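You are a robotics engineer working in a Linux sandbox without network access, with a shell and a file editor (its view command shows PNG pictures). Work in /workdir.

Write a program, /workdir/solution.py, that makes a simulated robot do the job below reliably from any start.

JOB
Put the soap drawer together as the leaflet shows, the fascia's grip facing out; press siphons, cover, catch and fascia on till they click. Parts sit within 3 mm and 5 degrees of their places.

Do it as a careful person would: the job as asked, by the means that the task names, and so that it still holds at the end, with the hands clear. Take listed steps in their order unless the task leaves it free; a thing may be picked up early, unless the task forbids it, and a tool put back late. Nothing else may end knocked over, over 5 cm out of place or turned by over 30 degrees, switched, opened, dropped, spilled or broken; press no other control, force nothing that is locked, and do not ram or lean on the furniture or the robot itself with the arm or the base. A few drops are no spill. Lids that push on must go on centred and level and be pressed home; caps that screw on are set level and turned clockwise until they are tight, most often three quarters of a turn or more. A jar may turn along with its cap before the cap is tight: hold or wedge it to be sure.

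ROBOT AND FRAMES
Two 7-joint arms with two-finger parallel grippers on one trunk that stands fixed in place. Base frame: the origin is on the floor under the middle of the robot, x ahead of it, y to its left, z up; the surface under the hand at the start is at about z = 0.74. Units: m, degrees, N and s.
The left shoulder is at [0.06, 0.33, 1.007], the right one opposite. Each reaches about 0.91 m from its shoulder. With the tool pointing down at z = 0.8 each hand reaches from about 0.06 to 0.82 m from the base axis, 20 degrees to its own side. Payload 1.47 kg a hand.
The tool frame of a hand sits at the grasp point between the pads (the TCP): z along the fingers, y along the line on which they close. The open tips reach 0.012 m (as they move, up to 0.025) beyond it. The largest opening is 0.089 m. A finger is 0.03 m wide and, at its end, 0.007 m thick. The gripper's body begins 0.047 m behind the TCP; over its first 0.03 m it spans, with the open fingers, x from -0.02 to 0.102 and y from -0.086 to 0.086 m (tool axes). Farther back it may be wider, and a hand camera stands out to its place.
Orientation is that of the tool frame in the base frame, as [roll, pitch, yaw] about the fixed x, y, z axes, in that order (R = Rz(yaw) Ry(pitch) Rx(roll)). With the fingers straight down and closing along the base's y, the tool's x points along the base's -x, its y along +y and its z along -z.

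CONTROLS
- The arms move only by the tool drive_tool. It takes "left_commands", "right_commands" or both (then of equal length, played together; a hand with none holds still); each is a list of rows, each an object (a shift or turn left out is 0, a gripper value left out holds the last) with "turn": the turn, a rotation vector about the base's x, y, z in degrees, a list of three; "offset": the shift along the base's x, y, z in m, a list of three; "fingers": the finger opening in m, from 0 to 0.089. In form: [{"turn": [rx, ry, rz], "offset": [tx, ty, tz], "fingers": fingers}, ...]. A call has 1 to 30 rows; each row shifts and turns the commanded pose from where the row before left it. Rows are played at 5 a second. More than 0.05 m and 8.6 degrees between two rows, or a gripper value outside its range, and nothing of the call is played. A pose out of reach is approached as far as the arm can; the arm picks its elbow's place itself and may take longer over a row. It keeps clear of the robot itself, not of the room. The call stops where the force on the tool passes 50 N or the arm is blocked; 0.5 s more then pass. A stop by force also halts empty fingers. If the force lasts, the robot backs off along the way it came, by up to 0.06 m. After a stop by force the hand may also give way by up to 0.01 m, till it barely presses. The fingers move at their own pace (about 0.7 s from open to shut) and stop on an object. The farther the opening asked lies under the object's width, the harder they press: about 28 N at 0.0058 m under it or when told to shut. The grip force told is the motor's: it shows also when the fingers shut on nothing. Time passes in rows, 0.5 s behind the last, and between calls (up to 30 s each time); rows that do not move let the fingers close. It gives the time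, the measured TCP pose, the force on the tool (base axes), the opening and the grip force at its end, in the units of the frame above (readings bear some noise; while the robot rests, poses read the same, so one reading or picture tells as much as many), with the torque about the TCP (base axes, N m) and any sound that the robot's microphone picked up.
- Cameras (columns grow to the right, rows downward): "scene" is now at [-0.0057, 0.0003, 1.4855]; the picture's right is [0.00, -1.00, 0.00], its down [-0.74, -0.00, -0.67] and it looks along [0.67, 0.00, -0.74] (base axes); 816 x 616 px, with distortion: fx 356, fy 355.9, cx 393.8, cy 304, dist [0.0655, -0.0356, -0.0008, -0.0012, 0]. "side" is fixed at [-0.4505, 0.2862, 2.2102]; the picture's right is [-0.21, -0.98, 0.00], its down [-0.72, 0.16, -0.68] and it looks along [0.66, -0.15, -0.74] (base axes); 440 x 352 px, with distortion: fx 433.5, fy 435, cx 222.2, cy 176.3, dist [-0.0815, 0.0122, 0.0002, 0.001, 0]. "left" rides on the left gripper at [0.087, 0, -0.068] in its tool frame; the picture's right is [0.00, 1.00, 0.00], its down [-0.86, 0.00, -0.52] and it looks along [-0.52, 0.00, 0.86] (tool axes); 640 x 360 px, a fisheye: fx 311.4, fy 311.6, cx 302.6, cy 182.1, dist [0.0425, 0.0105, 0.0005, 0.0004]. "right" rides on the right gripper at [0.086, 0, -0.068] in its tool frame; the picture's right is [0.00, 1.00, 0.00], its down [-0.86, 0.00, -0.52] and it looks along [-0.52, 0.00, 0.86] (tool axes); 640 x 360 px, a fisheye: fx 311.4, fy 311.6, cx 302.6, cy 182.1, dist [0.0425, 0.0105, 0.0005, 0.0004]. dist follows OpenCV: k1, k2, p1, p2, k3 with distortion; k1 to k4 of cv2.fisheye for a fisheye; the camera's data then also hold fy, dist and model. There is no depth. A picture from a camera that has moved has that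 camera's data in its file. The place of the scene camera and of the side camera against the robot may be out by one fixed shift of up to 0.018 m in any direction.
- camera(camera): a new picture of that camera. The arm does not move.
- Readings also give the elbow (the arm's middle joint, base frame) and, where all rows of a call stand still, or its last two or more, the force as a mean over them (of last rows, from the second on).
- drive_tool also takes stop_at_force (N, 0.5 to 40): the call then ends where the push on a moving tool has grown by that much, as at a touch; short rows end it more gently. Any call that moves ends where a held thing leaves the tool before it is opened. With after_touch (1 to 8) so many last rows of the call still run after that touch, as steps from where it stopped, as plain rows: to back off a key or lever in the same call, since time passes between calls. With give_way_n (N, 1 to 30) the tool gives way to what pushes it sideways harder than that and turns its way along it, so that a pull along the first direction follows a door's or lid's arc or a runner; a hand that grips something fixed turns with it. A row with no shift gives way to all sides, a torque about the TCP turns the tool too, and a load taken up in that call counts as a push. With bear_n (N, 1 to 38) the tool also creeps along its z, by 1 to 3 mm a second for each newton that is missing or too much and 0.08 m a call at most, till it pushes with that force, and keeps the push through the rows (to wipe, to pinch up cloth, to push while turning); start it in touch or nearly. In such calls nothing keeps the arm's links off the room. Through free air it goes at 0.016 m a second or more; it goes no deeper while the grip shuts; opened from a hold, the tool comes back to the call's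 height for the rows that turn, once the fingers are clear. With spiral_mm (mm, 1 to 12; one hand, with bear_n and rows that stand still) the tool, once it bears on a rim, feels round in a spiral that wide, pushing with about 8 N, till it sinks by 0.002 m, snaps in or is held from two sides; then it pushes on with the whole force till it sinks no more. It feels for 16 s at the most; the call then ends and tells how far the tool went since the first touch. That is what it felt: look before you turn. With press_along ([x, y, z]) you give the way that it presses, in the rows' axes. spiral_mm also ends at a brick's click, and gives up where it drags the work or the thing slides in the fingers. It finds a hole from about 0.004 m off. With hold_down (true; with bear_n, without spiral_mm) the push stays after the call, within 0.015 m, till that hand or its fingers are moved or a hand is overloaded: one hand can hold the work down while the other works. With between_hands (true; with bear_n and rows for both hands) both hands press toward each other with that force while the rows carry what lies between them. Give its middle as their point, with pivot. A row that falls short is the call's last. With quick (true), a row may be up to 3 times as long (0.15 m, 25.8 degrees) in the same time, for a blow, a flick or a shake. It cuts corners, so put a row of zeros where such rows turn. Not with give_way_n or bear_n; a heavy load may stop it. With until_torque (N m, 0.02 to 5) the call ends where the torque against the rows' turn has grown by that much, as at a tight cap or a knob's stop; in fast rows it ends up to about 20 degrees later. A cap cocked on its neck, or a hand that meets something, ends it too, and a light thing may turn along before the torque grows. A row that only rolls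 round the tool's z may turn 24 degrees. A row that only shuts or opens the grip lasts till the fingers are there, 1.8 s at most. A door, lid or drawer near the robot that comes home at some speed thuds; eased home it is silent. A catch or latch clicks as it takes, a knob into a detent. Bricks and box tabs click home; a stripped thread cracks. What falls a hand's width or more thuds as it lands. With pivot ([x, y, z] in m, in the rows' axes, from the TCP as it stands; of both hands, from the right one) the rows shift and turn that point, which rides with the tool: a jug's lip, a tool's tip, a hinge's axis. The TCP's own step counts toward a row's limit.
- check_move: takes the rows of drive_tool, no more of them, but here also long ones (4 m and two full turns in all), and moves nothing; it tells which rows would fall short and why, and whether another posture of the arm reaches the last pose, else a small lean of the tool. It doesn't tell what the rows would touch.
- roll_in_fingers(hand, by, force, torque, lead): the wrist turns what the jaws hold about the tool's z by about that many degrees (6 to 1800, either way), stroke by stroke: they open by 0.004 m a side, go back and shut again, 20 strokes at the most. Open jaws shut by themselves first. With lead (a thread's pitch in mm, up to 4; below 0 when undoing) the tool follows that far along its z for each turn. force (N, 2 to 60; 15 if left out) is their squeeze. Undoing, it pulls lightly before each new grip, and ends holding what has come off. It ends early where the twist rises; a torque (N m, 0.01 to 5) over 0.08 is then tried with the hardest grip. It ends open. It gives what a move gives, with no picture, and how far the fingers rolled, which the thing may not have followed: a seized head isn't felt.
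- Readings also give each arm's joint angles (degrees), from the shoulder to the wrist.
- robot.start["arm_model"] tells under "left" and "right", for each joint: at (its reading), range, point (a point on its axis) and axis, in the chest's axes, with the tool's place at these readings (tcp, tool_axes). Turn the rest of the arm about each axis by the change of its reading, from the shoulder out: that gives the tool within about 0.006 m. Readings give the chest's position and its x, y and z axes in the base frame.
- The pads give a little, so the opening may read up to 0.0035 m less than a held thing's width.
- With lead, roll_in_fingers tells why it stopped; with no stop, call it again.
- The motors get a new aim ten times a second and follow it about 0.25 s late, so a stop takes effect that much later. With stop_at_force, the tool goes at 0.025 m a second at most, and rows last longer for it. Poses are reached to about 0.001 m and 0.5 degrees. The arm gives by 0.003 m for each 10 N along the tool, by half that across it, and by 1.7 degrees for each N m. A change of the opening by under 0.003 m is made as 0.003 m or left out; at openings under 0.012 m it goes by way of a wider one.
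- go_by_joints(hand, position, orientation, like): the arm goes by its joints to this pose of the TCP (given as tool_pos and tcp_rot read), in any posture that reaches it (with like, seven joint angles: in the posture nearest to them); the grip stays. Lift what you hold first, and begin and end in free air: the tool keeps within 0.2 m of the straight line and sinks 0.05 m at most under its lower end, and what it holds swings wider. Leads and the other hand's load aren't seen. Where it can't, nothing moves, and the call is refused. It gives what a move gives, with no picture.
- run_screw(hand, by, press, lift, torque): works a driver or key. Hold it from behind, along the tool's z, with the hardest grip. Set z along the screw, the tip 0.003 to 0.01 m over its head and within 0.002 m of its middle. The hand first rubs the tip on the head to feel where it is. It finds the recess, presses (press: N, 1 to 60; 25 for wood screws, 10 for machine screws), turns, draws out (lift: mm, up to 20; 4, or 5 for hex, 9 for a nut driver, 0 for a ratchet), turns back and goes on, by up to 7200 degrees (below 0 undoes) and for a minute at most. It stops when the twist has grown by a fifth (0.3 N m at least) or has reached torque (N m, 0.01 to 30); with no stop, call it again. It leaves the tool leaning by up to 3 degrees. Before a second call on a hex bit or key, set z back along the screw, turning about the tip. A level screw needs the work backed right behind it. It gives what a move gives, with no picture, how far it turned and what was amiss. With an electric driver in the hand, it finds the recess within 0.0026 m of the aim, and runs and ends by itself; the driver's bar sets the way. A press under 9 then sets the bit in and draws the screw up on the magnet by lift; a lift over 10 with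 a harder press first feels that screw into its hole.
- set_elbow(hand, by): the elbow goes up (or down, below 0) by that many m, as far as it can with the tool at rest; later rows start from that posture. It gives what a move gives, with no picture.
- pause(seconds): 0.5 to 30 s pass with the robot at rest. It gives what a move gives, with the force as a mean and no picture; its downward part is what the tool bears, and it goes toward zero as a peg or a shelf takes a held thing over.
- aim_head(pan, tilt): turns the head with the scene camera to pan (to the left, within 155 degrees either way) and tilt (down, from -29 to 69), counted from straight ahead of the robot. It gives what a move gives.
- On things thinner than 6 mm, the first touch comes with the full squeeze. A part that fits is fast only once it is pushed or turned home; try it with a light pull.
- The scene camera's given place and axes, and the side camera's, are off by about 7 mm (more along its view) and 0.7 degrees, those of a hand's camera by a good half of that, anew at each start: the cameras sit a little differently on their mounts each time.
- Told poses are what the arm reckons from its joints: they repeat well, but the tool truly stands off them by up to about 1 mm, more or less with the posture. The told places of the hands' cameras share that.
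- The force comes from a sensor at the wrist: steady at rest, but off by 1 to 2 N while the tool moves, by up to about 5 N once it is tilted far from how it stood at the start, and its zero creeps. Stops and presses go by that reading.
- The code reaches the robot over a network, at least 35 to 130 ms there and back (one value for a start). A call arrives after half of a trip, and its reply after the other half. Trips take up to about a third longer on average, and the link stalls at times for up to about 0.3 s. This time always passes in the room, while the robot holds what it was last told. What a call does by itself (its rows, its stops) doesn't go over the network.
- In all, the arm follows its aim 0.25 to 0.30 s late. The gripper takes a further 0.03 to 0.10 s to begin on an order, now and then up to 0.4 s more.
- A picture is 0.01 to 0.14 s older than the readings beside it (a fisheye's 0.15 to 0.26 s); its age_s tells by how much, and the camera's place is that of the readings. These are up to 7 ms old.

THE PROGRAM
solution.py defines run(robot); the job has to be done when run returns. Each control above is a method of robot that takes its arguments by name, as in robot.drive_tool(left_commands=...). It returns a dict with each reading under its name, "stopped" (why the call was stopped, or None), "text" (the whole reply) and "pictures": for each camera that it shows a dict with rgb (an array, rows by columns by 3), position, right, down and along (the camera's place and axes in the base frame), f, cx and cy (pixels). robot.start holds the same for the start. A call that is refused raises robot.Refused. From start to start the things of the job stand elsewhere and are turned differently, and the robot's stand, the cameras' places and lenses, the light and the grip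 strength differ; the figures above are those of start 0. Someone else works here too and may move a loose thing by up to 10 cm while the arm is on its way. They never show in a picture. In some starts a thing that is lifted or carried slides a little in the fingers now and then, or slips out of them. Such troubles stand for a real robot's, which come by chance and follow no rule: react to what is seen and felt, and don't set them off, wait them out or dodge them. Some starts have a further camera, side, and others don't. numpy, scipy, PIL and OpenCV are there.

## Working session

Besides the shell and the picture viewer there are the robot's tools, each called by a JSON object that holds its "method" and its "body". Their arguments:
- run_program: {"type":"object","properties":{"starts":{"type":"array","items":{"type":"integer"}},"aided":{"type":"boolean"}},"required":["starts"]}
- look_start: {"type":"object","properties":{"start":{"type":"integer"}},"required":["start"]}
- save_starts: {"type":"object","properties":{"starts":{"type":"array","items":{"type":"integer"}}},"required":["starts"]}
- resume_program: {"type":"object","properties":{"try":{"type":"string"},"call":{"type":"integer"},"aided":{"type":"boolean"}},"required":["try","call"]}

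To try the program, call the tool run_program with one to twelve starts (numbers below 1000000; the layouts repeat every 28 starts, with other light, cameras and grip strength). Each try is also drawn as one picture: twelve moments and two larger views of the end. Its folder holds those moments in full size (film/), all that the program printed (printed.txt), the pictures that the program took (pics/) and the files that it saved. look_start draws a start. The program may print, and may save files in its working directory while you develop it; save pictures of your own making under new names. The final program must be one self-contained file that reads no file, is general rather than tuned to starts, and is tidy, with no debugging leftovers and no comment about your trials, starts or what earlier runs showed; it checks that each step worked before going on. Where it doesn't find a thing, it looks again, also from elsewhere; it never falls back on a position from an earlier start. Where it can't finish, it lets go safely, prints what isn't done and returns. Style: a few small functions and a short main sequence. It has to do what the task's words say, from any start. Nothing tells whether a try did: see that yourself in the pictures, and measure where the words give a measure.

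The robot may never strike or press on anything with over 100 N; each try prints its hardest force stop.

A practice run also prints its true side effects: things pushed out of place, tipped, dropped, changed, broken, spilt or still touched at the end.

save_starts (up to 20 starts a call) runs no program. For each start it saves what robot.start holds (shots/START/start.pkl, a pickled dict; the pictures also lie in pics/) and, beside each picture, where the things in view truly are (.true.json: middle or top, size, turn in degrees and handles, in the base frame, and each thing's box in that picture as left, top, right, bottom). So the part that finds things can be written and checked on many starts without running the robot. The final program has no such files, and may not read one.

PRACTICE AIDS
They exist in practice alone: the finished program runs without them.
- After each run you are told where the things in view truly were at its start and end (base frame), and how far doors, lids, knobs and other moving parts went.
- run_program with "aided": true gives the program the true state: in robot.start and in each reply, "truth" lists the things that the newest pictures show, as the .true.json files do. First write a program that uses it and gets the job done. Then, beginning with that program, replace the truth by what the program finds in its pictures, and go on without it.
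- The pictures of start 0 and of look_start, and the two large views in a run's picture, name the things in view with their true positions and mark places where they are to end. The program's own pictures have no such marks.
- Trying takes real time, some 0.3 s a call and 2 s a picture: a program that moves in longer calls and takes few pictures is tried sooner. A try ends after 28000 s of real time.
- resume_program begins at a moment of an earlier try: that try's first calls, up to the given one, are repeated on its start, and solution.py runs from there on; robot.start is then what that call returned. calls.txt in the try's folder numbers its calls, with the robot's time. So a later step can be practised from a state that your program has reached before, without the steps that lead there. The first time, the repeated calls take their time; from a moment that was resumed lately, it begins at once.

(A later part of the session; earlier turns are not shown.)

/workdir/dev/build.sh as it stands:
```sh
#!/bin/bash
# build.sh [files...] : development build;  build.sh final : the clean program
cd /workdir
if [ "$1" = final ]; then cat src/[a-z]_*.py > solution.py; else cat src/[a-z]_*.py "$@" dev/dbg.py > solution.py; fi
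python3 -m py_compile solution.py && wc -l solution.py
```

```bash
cd /workdir; cat src/g_plan.py; cat dev/dbg.py; cat dev/p_drop.py
```

```text
# ---------------------------------------------------------------- planning

ROUGH = 3.0     # a grasp that costs this much will do to move a part, but not to seat it
RELEASE = 10.0
TOPPLING = {"cover": [turn(x=65), turn(x=-65), turn(y=40), turn(y=-40)], "fascia": [turn(x=140), turn(x=-140)]}


@dataclass
class Grasp:
    name: str
    tool: np.ndarray        # the tool's pose for the pick
    hold: np.ndarray        # the thing's pose in the tool frame
    width: float
    opening: float
    cost: float
    origin: np.ndarray = None   # where to put the thing back, if that is a good place


@dataclass
class Move:
    cost: float
    arm: Arm
    grasp: Grasp
    target: np.ndarray


def grasps(name, pose):
    """The ways to grip a resting thing from above: plumb or leaning, and square to it or askew."""
    kind, found = KINDS[name], []
    directions = np.vstack([np.eye(3), -np.eye(3)])
    for corners, up, across in product(kind.solids, directions[directions @ pose[2, :3] > 0.55], directions):
        frame = np.eye(4)
        frame[:3, :3] = np.transpose([np.cross(across, up), across, up])
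        if across @ up:
            continue
        handle = apply(inv(frame), corners)
        (length, width, height), middle = np.ptp(handle, axis=0), (handle.min(0) + handle.max(0)) / 2
        clearance = handle[:, 2].max() - (np.vstack(kind.solids) @ up).min()
        depth = min(kind.depth if up[2] > 0 else 20, clearance - min(2.5, clearance / 5))
        round_about = kind.symmetry > 2 and up[2] != 0
        skews = (0, 14, -14, 30, -30) if kind.size < 150 and clearance > 8 else (0,)
        for lean, skew in product((0, 15, -15, 28, -28, 35, -35, 45, -45, *(58, -58) * int(clearance > 8)), skews):
            for along in (-15, 65, -65) if length > 150 else {0, 3.5 * np.sign(lean) * (length < 30)}:
                tip = middle + (along, 0, height / 2 - depth + 15 * abs(np.sin(np.radians(lean))))
                square = frame @ shift(*tip) @ turn(y=lean) @ DOWN @ shift(z=-tip_depth(min(width, OPEN)))
                tool = pose @ frame @ shift(*tip) @ turn(z=skew) @ inv(frame @ shift(*tip)) @ square
                cost = abs(lean) / 40 + 0.7 * (not across[kind.pinch] and not round_about)
                cost += (abs(along) > 60) * (ROUGH if up[2] > 0 else 0.5) + ROUGH * (corners is not kind.solids[-1])
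                cost += (ROUGH + abs(skew) / 20) * (skew != 0 and not round_about)
                opening = min(OPEN, width + 22 + abs(skew) / 2 * (not round_about))
                if width < 76 and depth > 11 * abs(np.sin(np.radians(2 * lean))) * (up[2] > 0):
                    found.append(Grasp(name, tool, inv(square), width, opening, cost))
    return found


def picks(bench, arm, name, pose, goal=None, limit=np.inf):
    """The grasps that the arm can take, the easiest first, with their costs.

    If a goal is given, only those count that keep the hand off the table there.
    """
    kind, found = KINDS[name], []
    own = [] if name == "shell" or kind.symmetry > 2 else bounds(pose, kind.solids)
    boxes = bench.boxes(name, margin=2) + own
    options = [grasp for grasp in grasps(name, pose) if grasp.cost < limit
               and (goal is None or room(goal @ inv(grasp.hold), hand_balls(grasp.width), []) > 1)
               and (name not in PLATES or room(grasp.tool, hand_balls(grasp.width + 4), own) > 0)]
    for opening in {grasp.opening for grasp in options}:
        group = [grasp for grasp in options if grasp.opening == opening]
        costs = ease(bench, arm, np.array([grasp.tool for grasp in group]), opening, boxes, (backed, lifted))
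        found += [(cost + grasp.cost, grasp) for cost, grasp in zip(costs, group) if np.isfinite(cost)]
    return sorted(found, key=lambda pick: pick[0])


def placings(bench, arm, grasp, targets, extra):
    """The moves that set a held thing down at the targets; `extra` is added to their costs."""
    boxes = bench.boxes(grasp.name, margin=1)
    costs = extra + ease(bench, arm, targets @ inv(grasp.hold), grasp.width + RELEASE, boxes, (backed, lifted))
    return [Move(cost, arm, grasp, target) for cost, target in zip(costs, targets) if np.isfinite(cost)]


def moves(bench, name, pose, targets, extra=0.0, limit=np.inf):
    """The ways to take a thing from its pose to one of the targets with one hand, the best first."""
    found = []
    for arm in bench.arms if len(targets) else ():
        options = (placings(bench, arm, grasp, targets, cost + extra)
                   for cost, grasp in picks(bench, arm, name, pose, targets[0], limit))
        found += [move for group in islice(filter(None, options), 3) for move in group]
    return sorted(found, key=lambda move: move.cost)


def plan_insert(bench, name, pose):
    kind = KINDS[name]
    if pose[2, 2] < 0.9 and name not in PLATES:
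        return None
    found = moves(bench, name, pose, bench.poses["shell"] @ shift(*kind.seat) @ kind.turns, limit=ROUGH)
    return found[0] if found else None


def leeway(bench, name, poses):
    """How far a thing at each of these poses is from all others, with room kept for the fascia."""
    kept = [KINDS["fascia"].solids[0] + KINDS["fascia"].seat]
    boxes = bench.boxes(name) + ([] if name == "shell" else bounds(bench.poses["shell"], kept))
    return gap(apply(poses, skin(KINDS[name].solids + kept * (name == "shell"), 30)), boxes).min(-1)


def spots(bench, name, rest):
    """Free poses within easy reach for a thing that rests in this way, and how far each is out of the way."""
    kind = KINDS[name]
    grid = np.array(list(product(range(350, 660, 30), range(-480, 481, 30), [0])), float)
    here = kind.centre(bench.poses.get(name, bench.poses["shell"]))
    reaches = np.array([norm((grid - arm.shoulder)[:, :2], axis=1) for arm in bench.arms])
    costs = norm(grid - here, axis=1) / 500 + ramp(reaches.min(0), 520, 700) + 0.5 * ramp(reaches.max(0), 560, 700)
    costs += 4 * ramp(gap(grid, bench.boxes(name)), 75 + kind.size / 3, 20)
    chosen = []
    while len(chosen) < 12:
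        chosen.append((grid[costs.argmin()], costs.min()))
        costs += 3 * ramp(norm(grid - chosen[-1][0], axis=1), 90, 0)
    poses = np.array([kind.resting(rest, x, y, yaw) for (x, y, _), _ in chosen for yaw in range(0, 360, 30)])
    free = leeway(bench, name, poses) > 25
    return poses[free], np.repeat([cost for _, cost in chosen], 12)[free]


def next_cost(bench, name, pose):
    """What the step costs that takes a part on from this pose: to its seat, or up on its feet."""
    if pose[2, 2] > 0.9 or name in PLATES:
        move = plan_insert(bench, name, pose)
        return move.cost if move else np.inf
    goal = None if name == "fascia" else UPRIGHT
    return min((cost for arm in bench.arms for cost, _ in picks(bench, arm, name, pose, goal, ROUGH)), default=np.inf)


def best_onward(bench, name, options):
    """Of these moves, the one that is best together with the step after it, at the cost of both."""
    tried = []
    for move in sorted(options, key=lambda move: move.cost):
        if len(tried) < 30 and sum(np.isfinite(cost) for cost, _ in tried) < 5:
            if not any(KINDS[name].alike(move.target, old.target, 5, 5) for _, old in tried):
                tried.append((move.cost + next_cost(bench, name, move.target), move))
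    cost, move = min(tried, key=lambda pair: pair[0], default=(np.inf, None))
    return replace(move, cost=cost) if np.isfinite(cost) else None


def plan_transfer(bench, name, rest):
    """A move that leaves a part resting in this way, within easy reach."""
    pose = bench.poses[name]
    limit = ROUGH if rest[2, 2] - pose[2, 2] > 0.5 else np.inf
    return best_onward(bench, name, moves(bench, name, pose, *spots(bench, name, rest), limit))


def plan_fetch(bench, name):
    """A move that leaves a thing on a free place: aslant so that it topples into a better pose, or else as it is."""
    pose = bench.poses[name]
    for rests in (TOPPLING.get(name, []), [shift(*-pose[:3, 3]) @ pose]):
        if found := [move for rest in rests for move in moves(bench, name, pose, *spots(bench, name, rest))]:
            return min(found, key=lambda move: move.cost)
    return None


def awkwardness(bench, poses):
    """How hard the seats are to reach with the shell at each of these poses."""
    total = 0
    for name in ORDER:
        if name not in bench.seated:
            seats = apply(poses, [KINDS[name].seat])[:, 0]
            here = bench.poses.get(name, bench.poses["shell"])[:3, 3]
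            nearest = min(bench.arms, key=lambda arm: norm(here - arm.shoulder))
            total += np.min([(np.maximum(0, norm((seats - arm.shoulder)[:, :2], axis=1) - 620) / 45) ** 2
                             + arm.crossing(seats) + (arm is not nearest) * (9 if name in PLATES else 0.5)
                             for arm in bench.arms], 0)
    return total


def plan_shell(bench):
    """A move that makes the seats clearly easier to reach, if there is one."""
    pose = bench.poses["shell"]
    now = awkwardness(bench, pose[None])[0] + 20 * (leeway(bench, "shell", pose) < 8)
    poses = np.array([shift(x, y) @ turn(z=yaw) @ shift(*-pose[:3, 3]) @ pose for x, y, yaw in
                      product(range(420, 700, 30), range(-240, 421, 30), range(-180, 180, 30))])
    distance, angle = apart(poses, pose)
    costs = awkwardness(bench, poses) + distance / 200 + angle / 150
    for i in np.flatnonzero(costs < now - 2):
        free = leeway(bench, "shell", poses[i])
        costs[i] += ramp(free, 90, 25) if free > 25 else np.inf
    best = [i for i in np.argsort(costs)[:60] if costs[i] < now - 2]
    found = moves(bench, "shell", pose, poses[best], costs[best])
    return found[0] if found else None


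def hands_apart(first, second):
    """The gap between the hands of two grasps on one thing."""
    a, b = (hand_balls(grasp.opening) for grasp in (first, second))
    distances = norm(apply(inv(first.hold), a[:, :3])[:, None] - apply(inv(second.hold), b[:, :3]), axis=-1)
    return (distances - a[:, None, 3] - b[:, 3]).min()


def plan_handover(bench, name):
    """One move up to a meeting place, and one by the other hand from there to a standing pose."""
    meetings = np.array([shift(x, y, 190) @ turn(z=yaw) @ turn(x=roll * np.sign(bench.poses[name][2, 1])) for x, y, yaw, roll in
                         product((450, 540), (-80, 0, 80), range(0, 360, 30), (35, 55))])
    boxes, options = bench.boxes(name, margin=20), []
    targets, extra = spots(bench, name, UPRIGHT)
    for giver in bench.arms:
        taker = bench.other(giver)
        takes = [(grasp, ease(bench, taker, meetings @ inv(grasp.hold), grasp.opening, boxes, (backed,)))
                 for grasp in grasps(name, UPRIGHT) if grasp.cost < 0.4]
        for cost, first in picks(bench, giver, name, bench.poses[name])[:8]:
            giving = cost + ease(bench, giver, meetings @ inv(first.hold), OPEN, boxes, (backed,))
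            for second, taking in takes:
                costs = giving + taking + second.cost
                if np.isfinite(costs.min()) and hands_apart(first, second) > 12:
                    options.append((Move(costs.min(), giver, first, meetings[costs.argmin()]), second))
    for up, second in sorted(options, key=lambda option: option[0].cost)[:4]:
        down = best_onward(bench, name, placings(bench, bench.other(up.arm), second, targets, extra))
        if down:
            return up, down
    return None


def tilts(end):
    """The shell's poses as it is tipped over the rim at its back (1) or front (-1), that rim just over the origin."""
    poses = [turn(x=-end * angle) @ shift(0, -end * 110, -RIM) for angle in range(0, 136, 15)]
    return np.array([lifted(pose, 18 - apply(pose, np.vstack(KINDS["shell"].bulk))[:, 2].min()) for pose in poses])


def plan_tipping(bench):
    """An arm, a grasp on a side wall of the shell, and the tool's way as it tips the shell out over a free place."""
    boxes, options = bench.boxes("shell", *bench.seated, margin=10), []
    pours = np.array([shift(x, y) @ turn(z=yaw) for x, y, yaw in
                      product(range(400, 701, 50), range(-400, 401, 50), range(0, 360, 30))])
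    for arm, end, heading, lean in product(bench.arms, (1, -1), (90, -90), (45, 30)):
        tips = shift(-83.5 * end, 5 - 20 * end, RIM - 19) @ turn(x=lean * end) @ turn(z=heading) @ DOWN
        hold = shift(z=tip_depth(3)) @ inv(tips)
        grasp = Grasp("shell", bench.poses["shell"] @ inv(hold), hold, 3, 25, (45 - lean) / 10)
        cost = grasp.cost + ease(bench, arm, grasp.tool[None], 25, bench.boxes("shell", margin=2), (backed, lifted))[0]
        if np.isfinite(cost):
            run_out = apply(pours, [(0, end * y, 0) for y in (0, 80, 200)])
            crowding = 4 * ramp(gap(run_out[:, :2], bench.boxes()).min(1), 130, 30)
            crowding += norm((run_out[:, 2] - (600, 0, 0)) / (90, 200, 1), axis=1)
            best = np.argsort(crowding)[:150]
            shells = pours[best, None] @ tilts(end)
            costs = ease(bench, arm, np.vstack(shells[:, ::3]) @ inv(hold), 3, boxes).reshape(150, -1).mean(1) + crowding[best]
            costs[gap(apply(shells, KINDS["shell"].points), boxes).min((1, 2)) < 0] = np.inf
            options.append((cost + costs.min(), arm, grasp, shells[costs.argmin()] @ inv(hold)))
    cost, *plan = min(options, key=lambda option: option[0], default=[np.inf])
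    return plan if np.isfinite(cost) else None


def plan_touch(bench, arm, name, points, leans, ways=()):
    """The cost and the tool pose with which the shut fingers best touch one of these points from above."""
    ahead = heading_of(points[0] - arm.shoulder)
    options = [(lean, heading) for lean in leans for heading in ((90, -90) if lean else range(0, 360, 30))]
    tools = np.array([shift(*point) @ turn(z=ahead) @ turn(y=-lean) @ turn(z=heading) @ DOWN @ shift(z=-tip_depth(0))
                      for point in points for lean, heading in options])
    costs = ease(bench, arm, tools, 0, bench.boxes(name, margin=2), (lifted, *ways)) + 5 * (1 + tools[:, 2, 2])
    return costs.min(), tools[costs.argmin()]


def plan_drag(bench, name):
    """An arm, a tool pose that presses on the top of a part, and the shifts that draw it to a better place."""
    kind, pose, options = KINDS[name], bench.poses[name], []
    corners, body = kind.solids[-1], skin(kind.solids, 15)
    points = apply(pose, skin([kind.middle + (corners - kind.middle) * np.clip(1 - 36 / np.ptp(corners, axis=0), 0, 0.5)], 30))
    points[:, 2] = kind.centre(pose)[2] + np.ptp(body, axis=0)[abs(pose[2, :3]).argmax()] / 2
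    boxes = bench.boxes(name, margin=3)
    least = min(0, gap(apply(pose, body), boxes).min() - 2)
    for arm, aside, length, first in product(bench.arms, range(-250, 251, 50), range(-110, 171, 40), (0, 1)):
        ahead = turn(z=heading_of(kind.centre(pose) - arm.shoulder))
        pulls = [shift(*apply(ahead, [step])[0]) for step in ((0, first * aside, 0), (-length, aside, 0))]
        swept = np.array(line(pose, pulls[0] @ pose) + line(pulls[0] @ pose, pulls[1] @ pose))
        end, gaps = kind.centre(swept[-1]), gap(apply(swept, body), boxes)
        if gaps.min() > least and abs(length) + abs(aside) > 45:
            cost = max(norm((end - arm.shoulder)[:2]), 630) / 40 + 4 * ramp(end[0], 400, 300) + 2 * ramp(gaps[-1].min(), 60, 0)
            options.append((cost + (abs(length) + abs(aside)) / 200 + first / 10, arm, pulls))
    for _, arm, pulls in sorted(options, key=lambda option: option[0])[:12]:
        ways = [lambda tools, pull=pull: pull @ tools for pull in pulls]
        cost, tool = plan_touch(bench, arm, name, np.unique(points.round(), axis=0), (0, 25, 40, 52), ways)
        if np.isfinite(cost):
            return arm, tool, pulls
    return None


# ---- development wrapper
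import pickle as _pk, time as _tm, traceback as _tb, inspect as _in
np.set_printoptions(precision=1,suppress=True,linewidth=170)
_LOG=[]; _T0=_tm.time(); _STATE={'calls':0}; _OUT=[]
_TN={'shell':'soap drawer shell','gate':'liquid gate','divider':'prewash divider','cover':'softener cover','catch':'release catch','fascia':'drawer fascia','block':'slotted block'}
def dbg(*a):
    b=_STATE.get('bench'); r=b.arms[0].readings if b else {}
    line=' '.join(['[%3.0f|c%d|p%d]'%(r.get('clock',0),_STATE['calls'],len(_LOG)-1)]+[('%.2f'%x if isinstance(x,(float,np.floating)) else str(x)) for x in a])
    with open('log.txt','a') as f: f.write(line+'\n')
def pz(T):
    return '(%.1f %.1f %.1f | %.1f %.1f %.1f)'%(*T[:3,3],*Rotation.from_matrix(T[:3,:3]).as_euler('zyx',degrees=True)[::-1])
def _lean(T): return np.degrees(np.arccos(min(1,-T[2,2])))
def _show(m): return m and '%s c%.1f lean %.0f>%.0f w%.0f g%.1f at(%.0f,%.0f)'%(m.arm.side[0],m.cost,_lean(m.grasp.tool),_lean(m.target@inv(m.grasp.hold)),m.grasp.width,m.grasp.cost,*m.target[:2,3])
def _truth(name):
    for o in _STATE.get('truth') or []:
        if o['name']==_TN.get(name,name): return 'true(%.0f %.0f %.0f y%.0f t%.0f)'%(*(np.array(o['centre'])*1000-(0,0,740)),o['yaw'],o['tilt'])
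    return ''
def _wrap(name,before=None,after=None,owner=None):
    f=getattr(owner,name) if owner else globals().get(name)
    if f is None: return
    def g(*a,**k):
        s=before(*a,**k) if before else None
        r=f(*a,**k)
        if after: after(r,s,*a,**k)
        return r
    setattr(owner,name,g) if owner else globals().__setitem__(name,g)
def _bench(r,s,self,robot): _STATE['bench']=self
_wrap('__init__',after=_bench,owner=Bench)
def _shot(r,s,self,arm,picture):
    b=_STATE['bench']; self.index=len(_LOG)
    tag=[f.function for f in _in.stack(0)[1:12] if f.function not in('g','_shot','snap','__init__','look')][0]
    _LOG.append(dict(tag=tag,cam=arm.side,pic=picture,mount=arm.mount.copy(),table=arm.table,colour=arm.table_colour,poses=dict(b.poses),seated=dict(b.seated),
        held=arm.held and (arm.held.name,arm.held.hold.copy()),truth=arm.readings.get('truth'),state={k:v for k,v in arm.readings.items() if k not in('pictures','arm_model','text','truth')}))
_wrap('__init__',after=_shot,owner=Shot)
def _call(r,s,self,control,**k):
    _STATE['calls']+=1
    if r.get('truth'): _STATE['truth']=r['truth']
    with open('replies.txt','a') as f: f.write('#%d %s %s %s\n%s\n'%(_STATE['calls'],self.side,control,{a:(b if 'commands' not in a else len(b)) for a,b in k.items()},r['text']))
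    snd=[l for l in r['text'].splitlines() if 'sound' in l or 'heard' in l or 'microphone' in l]
    if r.get('stopped') and 'as much as was asked' not in r['stopped'] or snd: dbg('   ',self.side,control,'stopped:',str(r.get('stopped'))[:110],snd or '')
_wrap('call',after=_call,owner=Arm)
def _cf(r,s,self,poses):
    _STATE['calls']+=1
    if not r: dbg('    cannot follow',self.side,pz(poses[-1]),self.joints)
_wrap('can_follow',after=_cf,owner=Arm)
def _upd(r,s,bench,name,shots,area,anyhow=False):
    dbg('  see'+' ANY'*bool(anyhow),name,' | '.join('s%.2f/%.2f t%.0f'%(o.support,o.score,np.degrees(np.arccos(np.clip(o.pose[2,2],-1,1)))) for o in r[:4]),r and '(%.1f %.1f %.0f) y%.0f'%(*KINDS[name].centre(r[0].pose),np.degrees(np.arctan2(r[0].pose[1,0],r[0].pose[0,0]))),'sure' if name in bench.sure else '',_truth(name))
_wrap('update',after=_upd)
_wrap('fit_mount',after=lambda r,s,bench,arm,shots,rough: dbg('mount',arm.side,r,len(shots),pz(arm.mount),'table %.2f'%arm.table,pz(bench.poses['shell']),'sup',_STATE['support']))
def _fit(r,s,*a): _STATE['support']=r[1]
_wrap('fit',after=_fit)
def _hold(r,s,arm,shot):
    k=KINDS[arm.held.name]; c=k.centre(arm.pose@r); tl=np.degrees(np.arccos(min(1,(arm.pose@r)[2,2]))); _STATE['hold']=r
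    dbg('  hold',arm.held.name,'w%.1f'%arm.opening,'s',_STATE['sup'],'d',k.centre(r)-k.centre(arm.held.hold),difference(arm.held.hold,r)[1],'est(%.0f %.0f %.0f t%.0f)'%(*c,tl),_truth(arm.held.name))
_wrap('seen_hold',after=_hold)
def _ref(r,s,kind,shots,pose,boxes,spread=None,*a):
    _STATE['sup']=r[1]
    f=_in.stack(0)[2].function
    if f in('line_up','sits','hand_over'): dbg('  refit',f,'s%.2f'%r[1],*difference(pose,r[0]))
    elif f=='seen_hold' and r[1]<0.25: dbg('  poor hold s%.2f'%r[1])
_wrap('refine',after=_ref)
_wrap('line_up',after=lambda r,s,b,arm,seat,h: _STATE.__setitem__('goal',b.poses['shell']@seat@inv(r)))
_wrap('sits',after=lambda r,s,b,n: dbg('SITS',n,r,_truth(n),_truth('shell')))
def _touch(r,s,arm,goal,force,*a):
    if r or force>7: dbg('  touch %.0fN'%force,r,'z %.1f'%arm.pose[2,3],'from goal %s'%(arm.pose[:3,3]-_STATE['goal'][:3,3]) if 'goal' in _STATE and norm(arm.pose[:2,3]-_STATE['goal'][:2,3])<20 else 'left %.1f'%(arm.pose[2,3]-goal[2,3]),'SNAP'*('snap' in arm.heard))
_wrap('touch',after=_touch)
_wrap('tip_out',before=lambda b,arm,g,way: dbg('TIP',arm.side,pz(g.tool),pz(way[0]),pz(way[-1])))
_wrap('locate',after=lambda r,s,b,n: r or dbg('LOCATE failed',n,n in b.poses,_truth(n)))
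_wrap('survey',before=lambda b,h=90: dbg('SURVEY',h))
_wrap('swing',before=lambda self,*a: dbg('  swing',self.side,self.joints),owner=Arm)
_wrap('press_on_top',after=lambda r,*a: dbg('TOP PRESS',r))
_wrap('carry_out',before=lambda b,m: dbg('MOVE',m.grasp.name,_show(m)))
_wrap('insert',before=lambda b,m: dbg('INSERT',m.grasp.name,_show(m)),after=lambda r,s,b,m: (_STATE.get('truth') and m.arm.snap(),dbg('DONE',m.grasp.name,'DOUBT'*(m.grasp.name in b.doubtful),_truth(m.grasp.name),_truth('shell'))))
_wrap('hand_over',before=lambda b,u,d: dbg('HAND',_show(u),'/',_show(d)))
_wrap('drag',before=lambda b,n,arm,tool,pulls: dbg('DRAG',n,arm.side,pz(tool),*[p[:2,3] for p in pulls]))
def _failed(r,s,self,*a): dbg('!! Failed:',*a,*([pz(x.pose) for x in _STATE['bench'].arms] if 'slipped' in a[0] else []))
_wrap('__init__',after=_failed,owner=Failed)
_run=run
def run(robot):
    try: _run(robot)
    except BaseException as e:
        dbg('CRASH',_tb.format_exc()); print('CRASH',repr(e))
    finally:
        dbg('seated',list(_STATE['bench'].seated))
        dbg('END real %.0f cpu %.0f'%(_tm.time()-_T0,_tm.process_time()))
        _pk.dump(_LOG,open('log.pkl','wb'))


# ---- practice only: lets parts fall on the way, to exercise the recovery
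_DROP = {'done': set()}
_move = Arm.move
def _dropping(self, *poses, pace=30, opening=None, **options):
    name = self.held and self.held.name
    rng = _DROP.setdefault('rng', np.random.default_rng(int(abs(self.readings['right_joint angles'][0]) * 1000)))
    if name in ORDER and name not in _DROP['done'] and pace == 25 and apart(self.pose, poses[-1])[0] > 40:
        seat = any(f.function == 'line_up' for f in _in.stack(0)[1:9])
        if seat or rng.random() < 0.3:
            _DROP['done'].add(name)
            if rng.random() < {'cover': 0.5, 'fascia': 0.5, 'gate': 0.55, 'divider': 0.55}.get(name, 0.25):
                rows = [row for a, b in zip([self.pose, *poses], poses) for row in rows_between(a, b, pace)]
                cut = int(len(rows) * rng.uniform(0.25, 0.95))
                rows = rows[:cut] + [{**rows[cut], 'fingers': min(88, self.opening + 14) / 1000}] + rows[cut + 1:cut + 3]
                self.held = None
                self.play(rows)
                dbg('DROPPED', name, pz(self.pose))
                raise Failed(f'the {name} was dropped for practice')
    return _move(self, *poses, pace=pace, opening=opening, **options)
Arm.move = _dropping
PATIENCE = 900
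```

```bash
cd /workdir/dev; cat t_reg.py; cat off.py; ls
```

```text
"""recognition from single close shots without a known pose, against the truth"""
exec(open('/workdir/dev/off.py').read())
R={}
for d in sorted(glob.glob('/workdir/runs/012_*'))[int(sys.argv[1])::2]:
    S=load(d); n=int(d.split('start')[1])
    for i,s in enumerate(S):
        if s.tag not in('locate',): continue
        for name in (sys.argv[2:] or ORDER):
            k=KINDS[name]; T=true_pose(name,s.log['truth'])
            if T is None or name in s.log['seated'] or name not in s.log['poses']: continue
            c=k.centre(T); tl=apply(inv(s.tool),[c])[0]
            if norm(tl[:2])>25: continue
            b=Bench(FakeRobot(start_of(n))); b.poses=dict(s.log['poses']); b.seated=dict(s.log['seated']); b.poses.pop(name)
            f=recognise(b,name,[s],around(c+np.random.default_rng(i).normal(0,20,3),120+k.size/2))
            f=[o for o in f if o.score>f[0].score-0.18]
            ok=[norm(k.centre(o.pose)-c)<3.5 and abs(abs(o.pose[2,2])-abs(T[2,2]))<0.2 for o in f]
            R.setdefault(name,[]).append('-' if not f else 'Y' if ok[0] else 'y' if any(ok) else 'N')
            if not f or not ok[0]: print(n,i,name,[(round(o.support,2),round(o.score,2),round(o.pose[2,2]),round(norm(k.centre(o.pose)-c))) for o in f[:3]],flush=True)
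print({k:''.join(v) for k,v in R.items()})
"""offline harness"""
import glob,pickle,sys,time,json
_src=''.join(open(f).read() for f in sorted(glob.glob('/workdir/src/[a-z]_*.py')))
open('/tmp/all_src.py','w').write(_src)
exec(compile(_src,'/tmp/all_src.py','exec'))
np.set_printoptions(precision=2,suppress=True,linewidth=170)
def pz(T):
    return '(%.1f %.1f %.1f | %.1f %.1f %.1f)'%(*T[:3,3],*Rotation.from_matrix(T[:3,:3]).as_euler('xyz',degrees=True))
class FakeRobot:
    class Refused(Exception): pass
    def __init__(s,start): s.start=start
def start_of(n): return pickle.load(open(f'/workdir/shots/{n%28}/start.pkl','rb'))
def truth_of(n):
    t={}
    for f in glob.glob(f'/workdir/shots/{n%28}/pics/*.true.json'):
        j=json.load(open(f))
        for o in (j if isinstance(j,list) else j.get('things',j)): t[o['name']]=o
    return t
TN={'shell':'soap drawer shell','gate':'liquid gate','divider':'prewash divider','blue siphon':'blue siphon','green siphon':'green siphon','cover':'softener cover','catch':'release catch','fascia':'drawer fascia','block':'slotted block'}
def load(run):
    run=run if '/' in run else '/workdir/runs/'+run
    L=pickle.load(open(run+'/log.pkl','rb'))
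    n=int(run.split('start')[-1])
    rb=FakeRobot(start_of(n)); shots=[]; col={}
    for v in L:
        a=Arm(rb,v['cam'],v['state'])
        if 'mount' in v: a.mount=v['mount']; a.table=v['table']
        s=Shot(a,v['pic']); s.tag=v.get('tag'); s.log=v
        if v.get('colour') is not None: a.table_colour=v['colour']
        else: a.table_colour=col.setdefault(v['cam'],table_colour(s))
        shots.append(s)
    return shots
def start_shots(n):
    st=start_of(n); rb=FakeRobot(st); out=[]
    for side in('left','right'):
        a=Arm(rb,side,st); s=Shot(a,st['pictures'][side]); a.table_colour=table_colour(s); out.append(s)
    return out
def mont(ims,cols,out='/tmp/a.png',sc=1):
    ims=[i if i.ndim==3 else np.dstack([i]*3) for i in ims]
    ims=[cv2.resize(i,None,fx=sc,fy=sc,interpolation=cv2.INTER_CUBIC) if sc!=1 else i for i in ims]
    h=max(i.shape[0] for i in ims); w=max(i.shape[1] for i in ims)
    rows=-(-len(ims)//cols)
    M=np.zeros((h*rows,w*cols,3),np.uint8)
    for k,i in enumerate(ims):
        M[k//cols*h:k//cols*h+i.shape[0],k%cols*w:k%cols*w+i.shape[1]]=np.clip(i,0,255)
    cv2.imwrite(out,M[...,::-1])
def draw(shot,items,sc=1,crop=None,boxes=()):
    im=cv2.resize(shot.rgb,None,fx=sc,fy=sc,interpolation=cv2.INTER_CUBIC); px=[]
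    for kind,pose in items:
        m=measure(shot,kind,pose,boxes,3)
        if m is None: continue
        for p,c in zip(m[1],m[4]):
            cv2.circle(im,tuple(np.int32(np.round(((p+0.5)*sc-0.5)*16))),12,(255,255*float(c),0),-1,cv2.LINE_8,4)
        px.append(m[1])
    if crop and px:
        c=(np.vstack(px).min(0)+np.vstack(px).max(0))/2*sc
        x,y=np.clip(c-np.array(crop)/2,0,np.array(im.shape[1::-1])-crop).astype(int)
        im=im[y:y+crop[1],x:x+crop[0]]
    return im
def rectified(shot,area,cell,z=0):
    x,y=np.meshgrid(np.arange(area[0],area[2],cell),np.arange(area[1],area[3],cell))
    p=shot.project(np.stack([x.ravel(),y.ravel(),0*x.ravel()+z],1)).reshape(*x.shape,2).astype(np.float32)
    return cv2.remap(shot.rgb,p[...,0],p[...,1],cv2.INTER_LINEAR)
def true_pose(name,truth):
    o=[o for o in truth or [] if o['name']==TN.get(name)]
    if not o: return None
    o=o[0]; k=KINDS[name]; x,y,z=np.array(o['centre'])*1000-(0,0,740); yaw=o['yaw']
    if name=='shell': return shift(x,y)@turn(z=yaw)@shift(0,12,0)
    if name=='block': return shift(x,y)@turn(z=yaw+90)
    if name in PLATES: return shift(x,y,4)@turn(z=yaw) if o['tilt']<5 and abs(z-38)<2 else None
    if o['tilt']<3 and abs(z-k.middle[2])<2: return k.resting(UPRIGHT,x,y,yaw)
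    if abs(o['tilt']-88)<4 and z<14: return k.resting(k.rests[0],x,y,yaw+90*('siphon' in name))
def bench_at(run,i):
    """the bench as it was at picture i"""
    S=load(run); v=S[i].log; rb=FakeRobot(start_of(int(run.split('start')[-1]))); b=Bench(rb)
    b.arms[0].readings.update(v['state']); b.poses=dict(v['poses']); b.seated=dict(v['seated']); b.sure=set(b.poses)
    for a in b.arms: a.table=v['table']
    return b,S
def lean(T): return np.degrees(np.arccos(min(1,-T[2,2])))
b_hold.py
b_rec.py
b_rec2.py
b_survey.py
build.sh
cases.py
cases2.py
dbg.py
e1.py
e2.py
fit0.py
geo.py
kin.py
m9.py
mont.py
off.py
p_data.py
p_drop.py
t_det.py
t_flat.py
t_flip.py
t_hold.py
t_plan.py
t_reg.py
t_rim.py
t_sim.py
t_tumble.py
tumble2.py
xlib.py
```

```bash
cd /workdir/dev; sed -i "s/s.tag not in('locate',)/s.tag not in('locate','inspect')/" t_reg.py; (time python3 - 0 < t_reg.py > /tmp/r0.txt 2>&1 &  python3 - 1 < t_reg.py > /tmp/r1.txt 2>&1; wait); tail -12 /tmp/r0.txt /tmp/r1.txt | cut -c1-400
```

```text
real	1m12.732s
user	1m3.454s
sys	0m1.432s
tail: option used in invalid context -- 1
```

```bash
cd /workdir/dev; for f in /tmp/r0.txt /tmp/r1.txt; do tail -n 12 $f | cut -c1-400; done
```

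```text
58 14 green siphon [(np.float64(0.86), np.float64(0.86), 0, 4)]
58 38 gate []
58 56 gate []
65 32 gate [(np.float64(0.25), np.float64(0.55), 1, 6)]
{'green siphon': 'YYNYYYYYYYYYYY', 'blue siphon': 'YYYYYYYYYYYYYYY', 'divider': 'YYYYYY', 'gate': 'Y--YNYYYYY', 'cover': 'YYYYYY', 'catch': 'YYYYYYYYYYYYY', 'fascia': 'YYYYYYYYYYYY'}
60 55 catch [(np.float64(0.67), np.float64(0.67), 0, 1), (np.float64(0.66), np.float64(0.66), 0, 1), (np.float64(0.62), np.float64(0.62), 1, 1)]
63 33 gate [(np.float64(0.24), np.float64(0.54), 1, 5)]
63 54 fascia [(np.float64(0.63), np.float64(0.63), 1, 8), (np.float64(0.63), np.float64(0.63), 1, 8)]
67 29 gate [(np.float64(0.26), np.float64(0.56), 1, 4)]
73 34 gate [(np.float64(0.26), np.float64(0.56), 1, 5)]
{'green siphon': 'YYYYYYYYYYYYYY', 'blue siphon': 'YYYYYYYYYYYYYYYY', 'divider': 'YYYYYY', 'gate': 'YYYYYNYNYYNYY', 'cover': 'YYYYYYYYYYY', 'catch': 'YYYYYYYyYYYYYYYY', 'fascia': 'YYYYYYNYYYYYYYYY'}
```

```bash
cd /workdir/dev; head -c 1500 t_sim.py; (python3 - "[3,9]" q 4 < t_sim.py > /tmp/s0.txt 2>&1 &  python3 - "[14,22]" q 4 < t_sim.py > /tmp/s1.txt 2>&1; wait); for f in /tmp/s0.txt /tmp/s1.txt; do tail -n 8 $f | cut -c1-300; done
```

```text
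"""kinematic dry run of the whole job with perfect perception"""
exec(open('/workdir/dev/t_plan.py').read().replace('from off import *',"exec(open('/workdir/dev/off.py').read())").split("if __name__")[0])
import warnings; warnings.filterwarnings('ignore')
W={}
PATIENCE=100
def setpose(arm,p):
    r=arm.readings; r[arm.side+'_tool_pos']=(p[:3,3]+(0,0,arm.table))/1000
    r[arm.side+'_tcp_rot']=Rotation.from_matrix(p[:3,:3]).as_euler('xyz',degrees=True)
    j,s=arm.postures(p[None])
    r[arm.side+'_joint angles']=j[0]
def _move(self,*poses,pace=30,opening=None,**k):
    if opening is not None: self.readings[self.side+'_width']=opening/1000
    setpose(self,poses[-1])
def _play(self,rows,**k):
    p=self.pose
    for r in rows:
        p=shift(*(p[:3,3]+1000*np.array(r.get('offset',[0,0,0]))))@turn(*r.get('turn',[0,0,0]))@shift(*-p[:3,3])@p
        if 'fingers' in r: self.readings[self.side+'_width']=r['fingers']
    setpose(self,p)
Arm.move=_move; Arm.play=_play; Arm.can_follow=lambda s,p:True; Arm.swing=lambda s,p,j:(setpose(s,p),W['o'].append('swing'))
class _S:
    def __init__(s,a): s.tool=a.pose
Arm.snap=lambda s:_S(s); Arm.call=lambda s,*a,**k:None
def update(bench,name,shots,area,anyhow=False):
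    bench.sure.add(name); return [Sighting(bench.poses[name],1,1)]
def recognise(bench,name,shots,area,anyhow=False): return [Sighting(bench.poses[name],1,1)]
def refine(kind,shots,pose,*a): return pose,1
def seen_hold(arm,shot): return arm.held.hold
def close_on(bench,arm,grasp,3 | 53s
9 | 65s | DRAG fascia [ 13. 100.]
14 | 77s
22 | 57s
```

```bash
cd /workdir/dev; sed "s#exec(open('/workdir/dev/off.py').read())#exec(open('/workdir/dev/off.py').read().replace('/workdir/src/','/workdir/src_016/').replace('all_src','all_src16'))#" t_reg.py > /tmp/t_reg16.py; (python3 - 0 gate divider < /tmp/t_reg16.py > /tmp/r0.txt 2>&1 &  python3 - 1 gate divider < /tmp/t_reg16.py > /tmp/r1.txt 2>&1; wait); for f in /tmp/r0.txt /tmp/r1.txt; do tail -n 12 $f | cut -c1-400; done
```

```text
58 38 gate []
58 56 gate []
65 32 gate [(np.float64(0.25), np.float64(0.55), 1, 6)]
{'divider': 'YYYYYY', 'gate': 'Y--YNYYYYY'}
63 33 gate [(np.float64(0.24), np.float64(0.54), 1, 5)]
67 29 gate [(np.float64(0.26), np.float64(0.56), 1, 4)]
73 34 gate [(np.float64(0.26), np.float64(0.56), 1, 5)]
{'divider': 'YYYYYY', 'gate': 'YYYYYNYNYYNYY'}
```

```bash
cd /workdir; bash dev/build.sh; rm -rf src_017; cp -r src src_017
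```

```text
1908 solution.py
```

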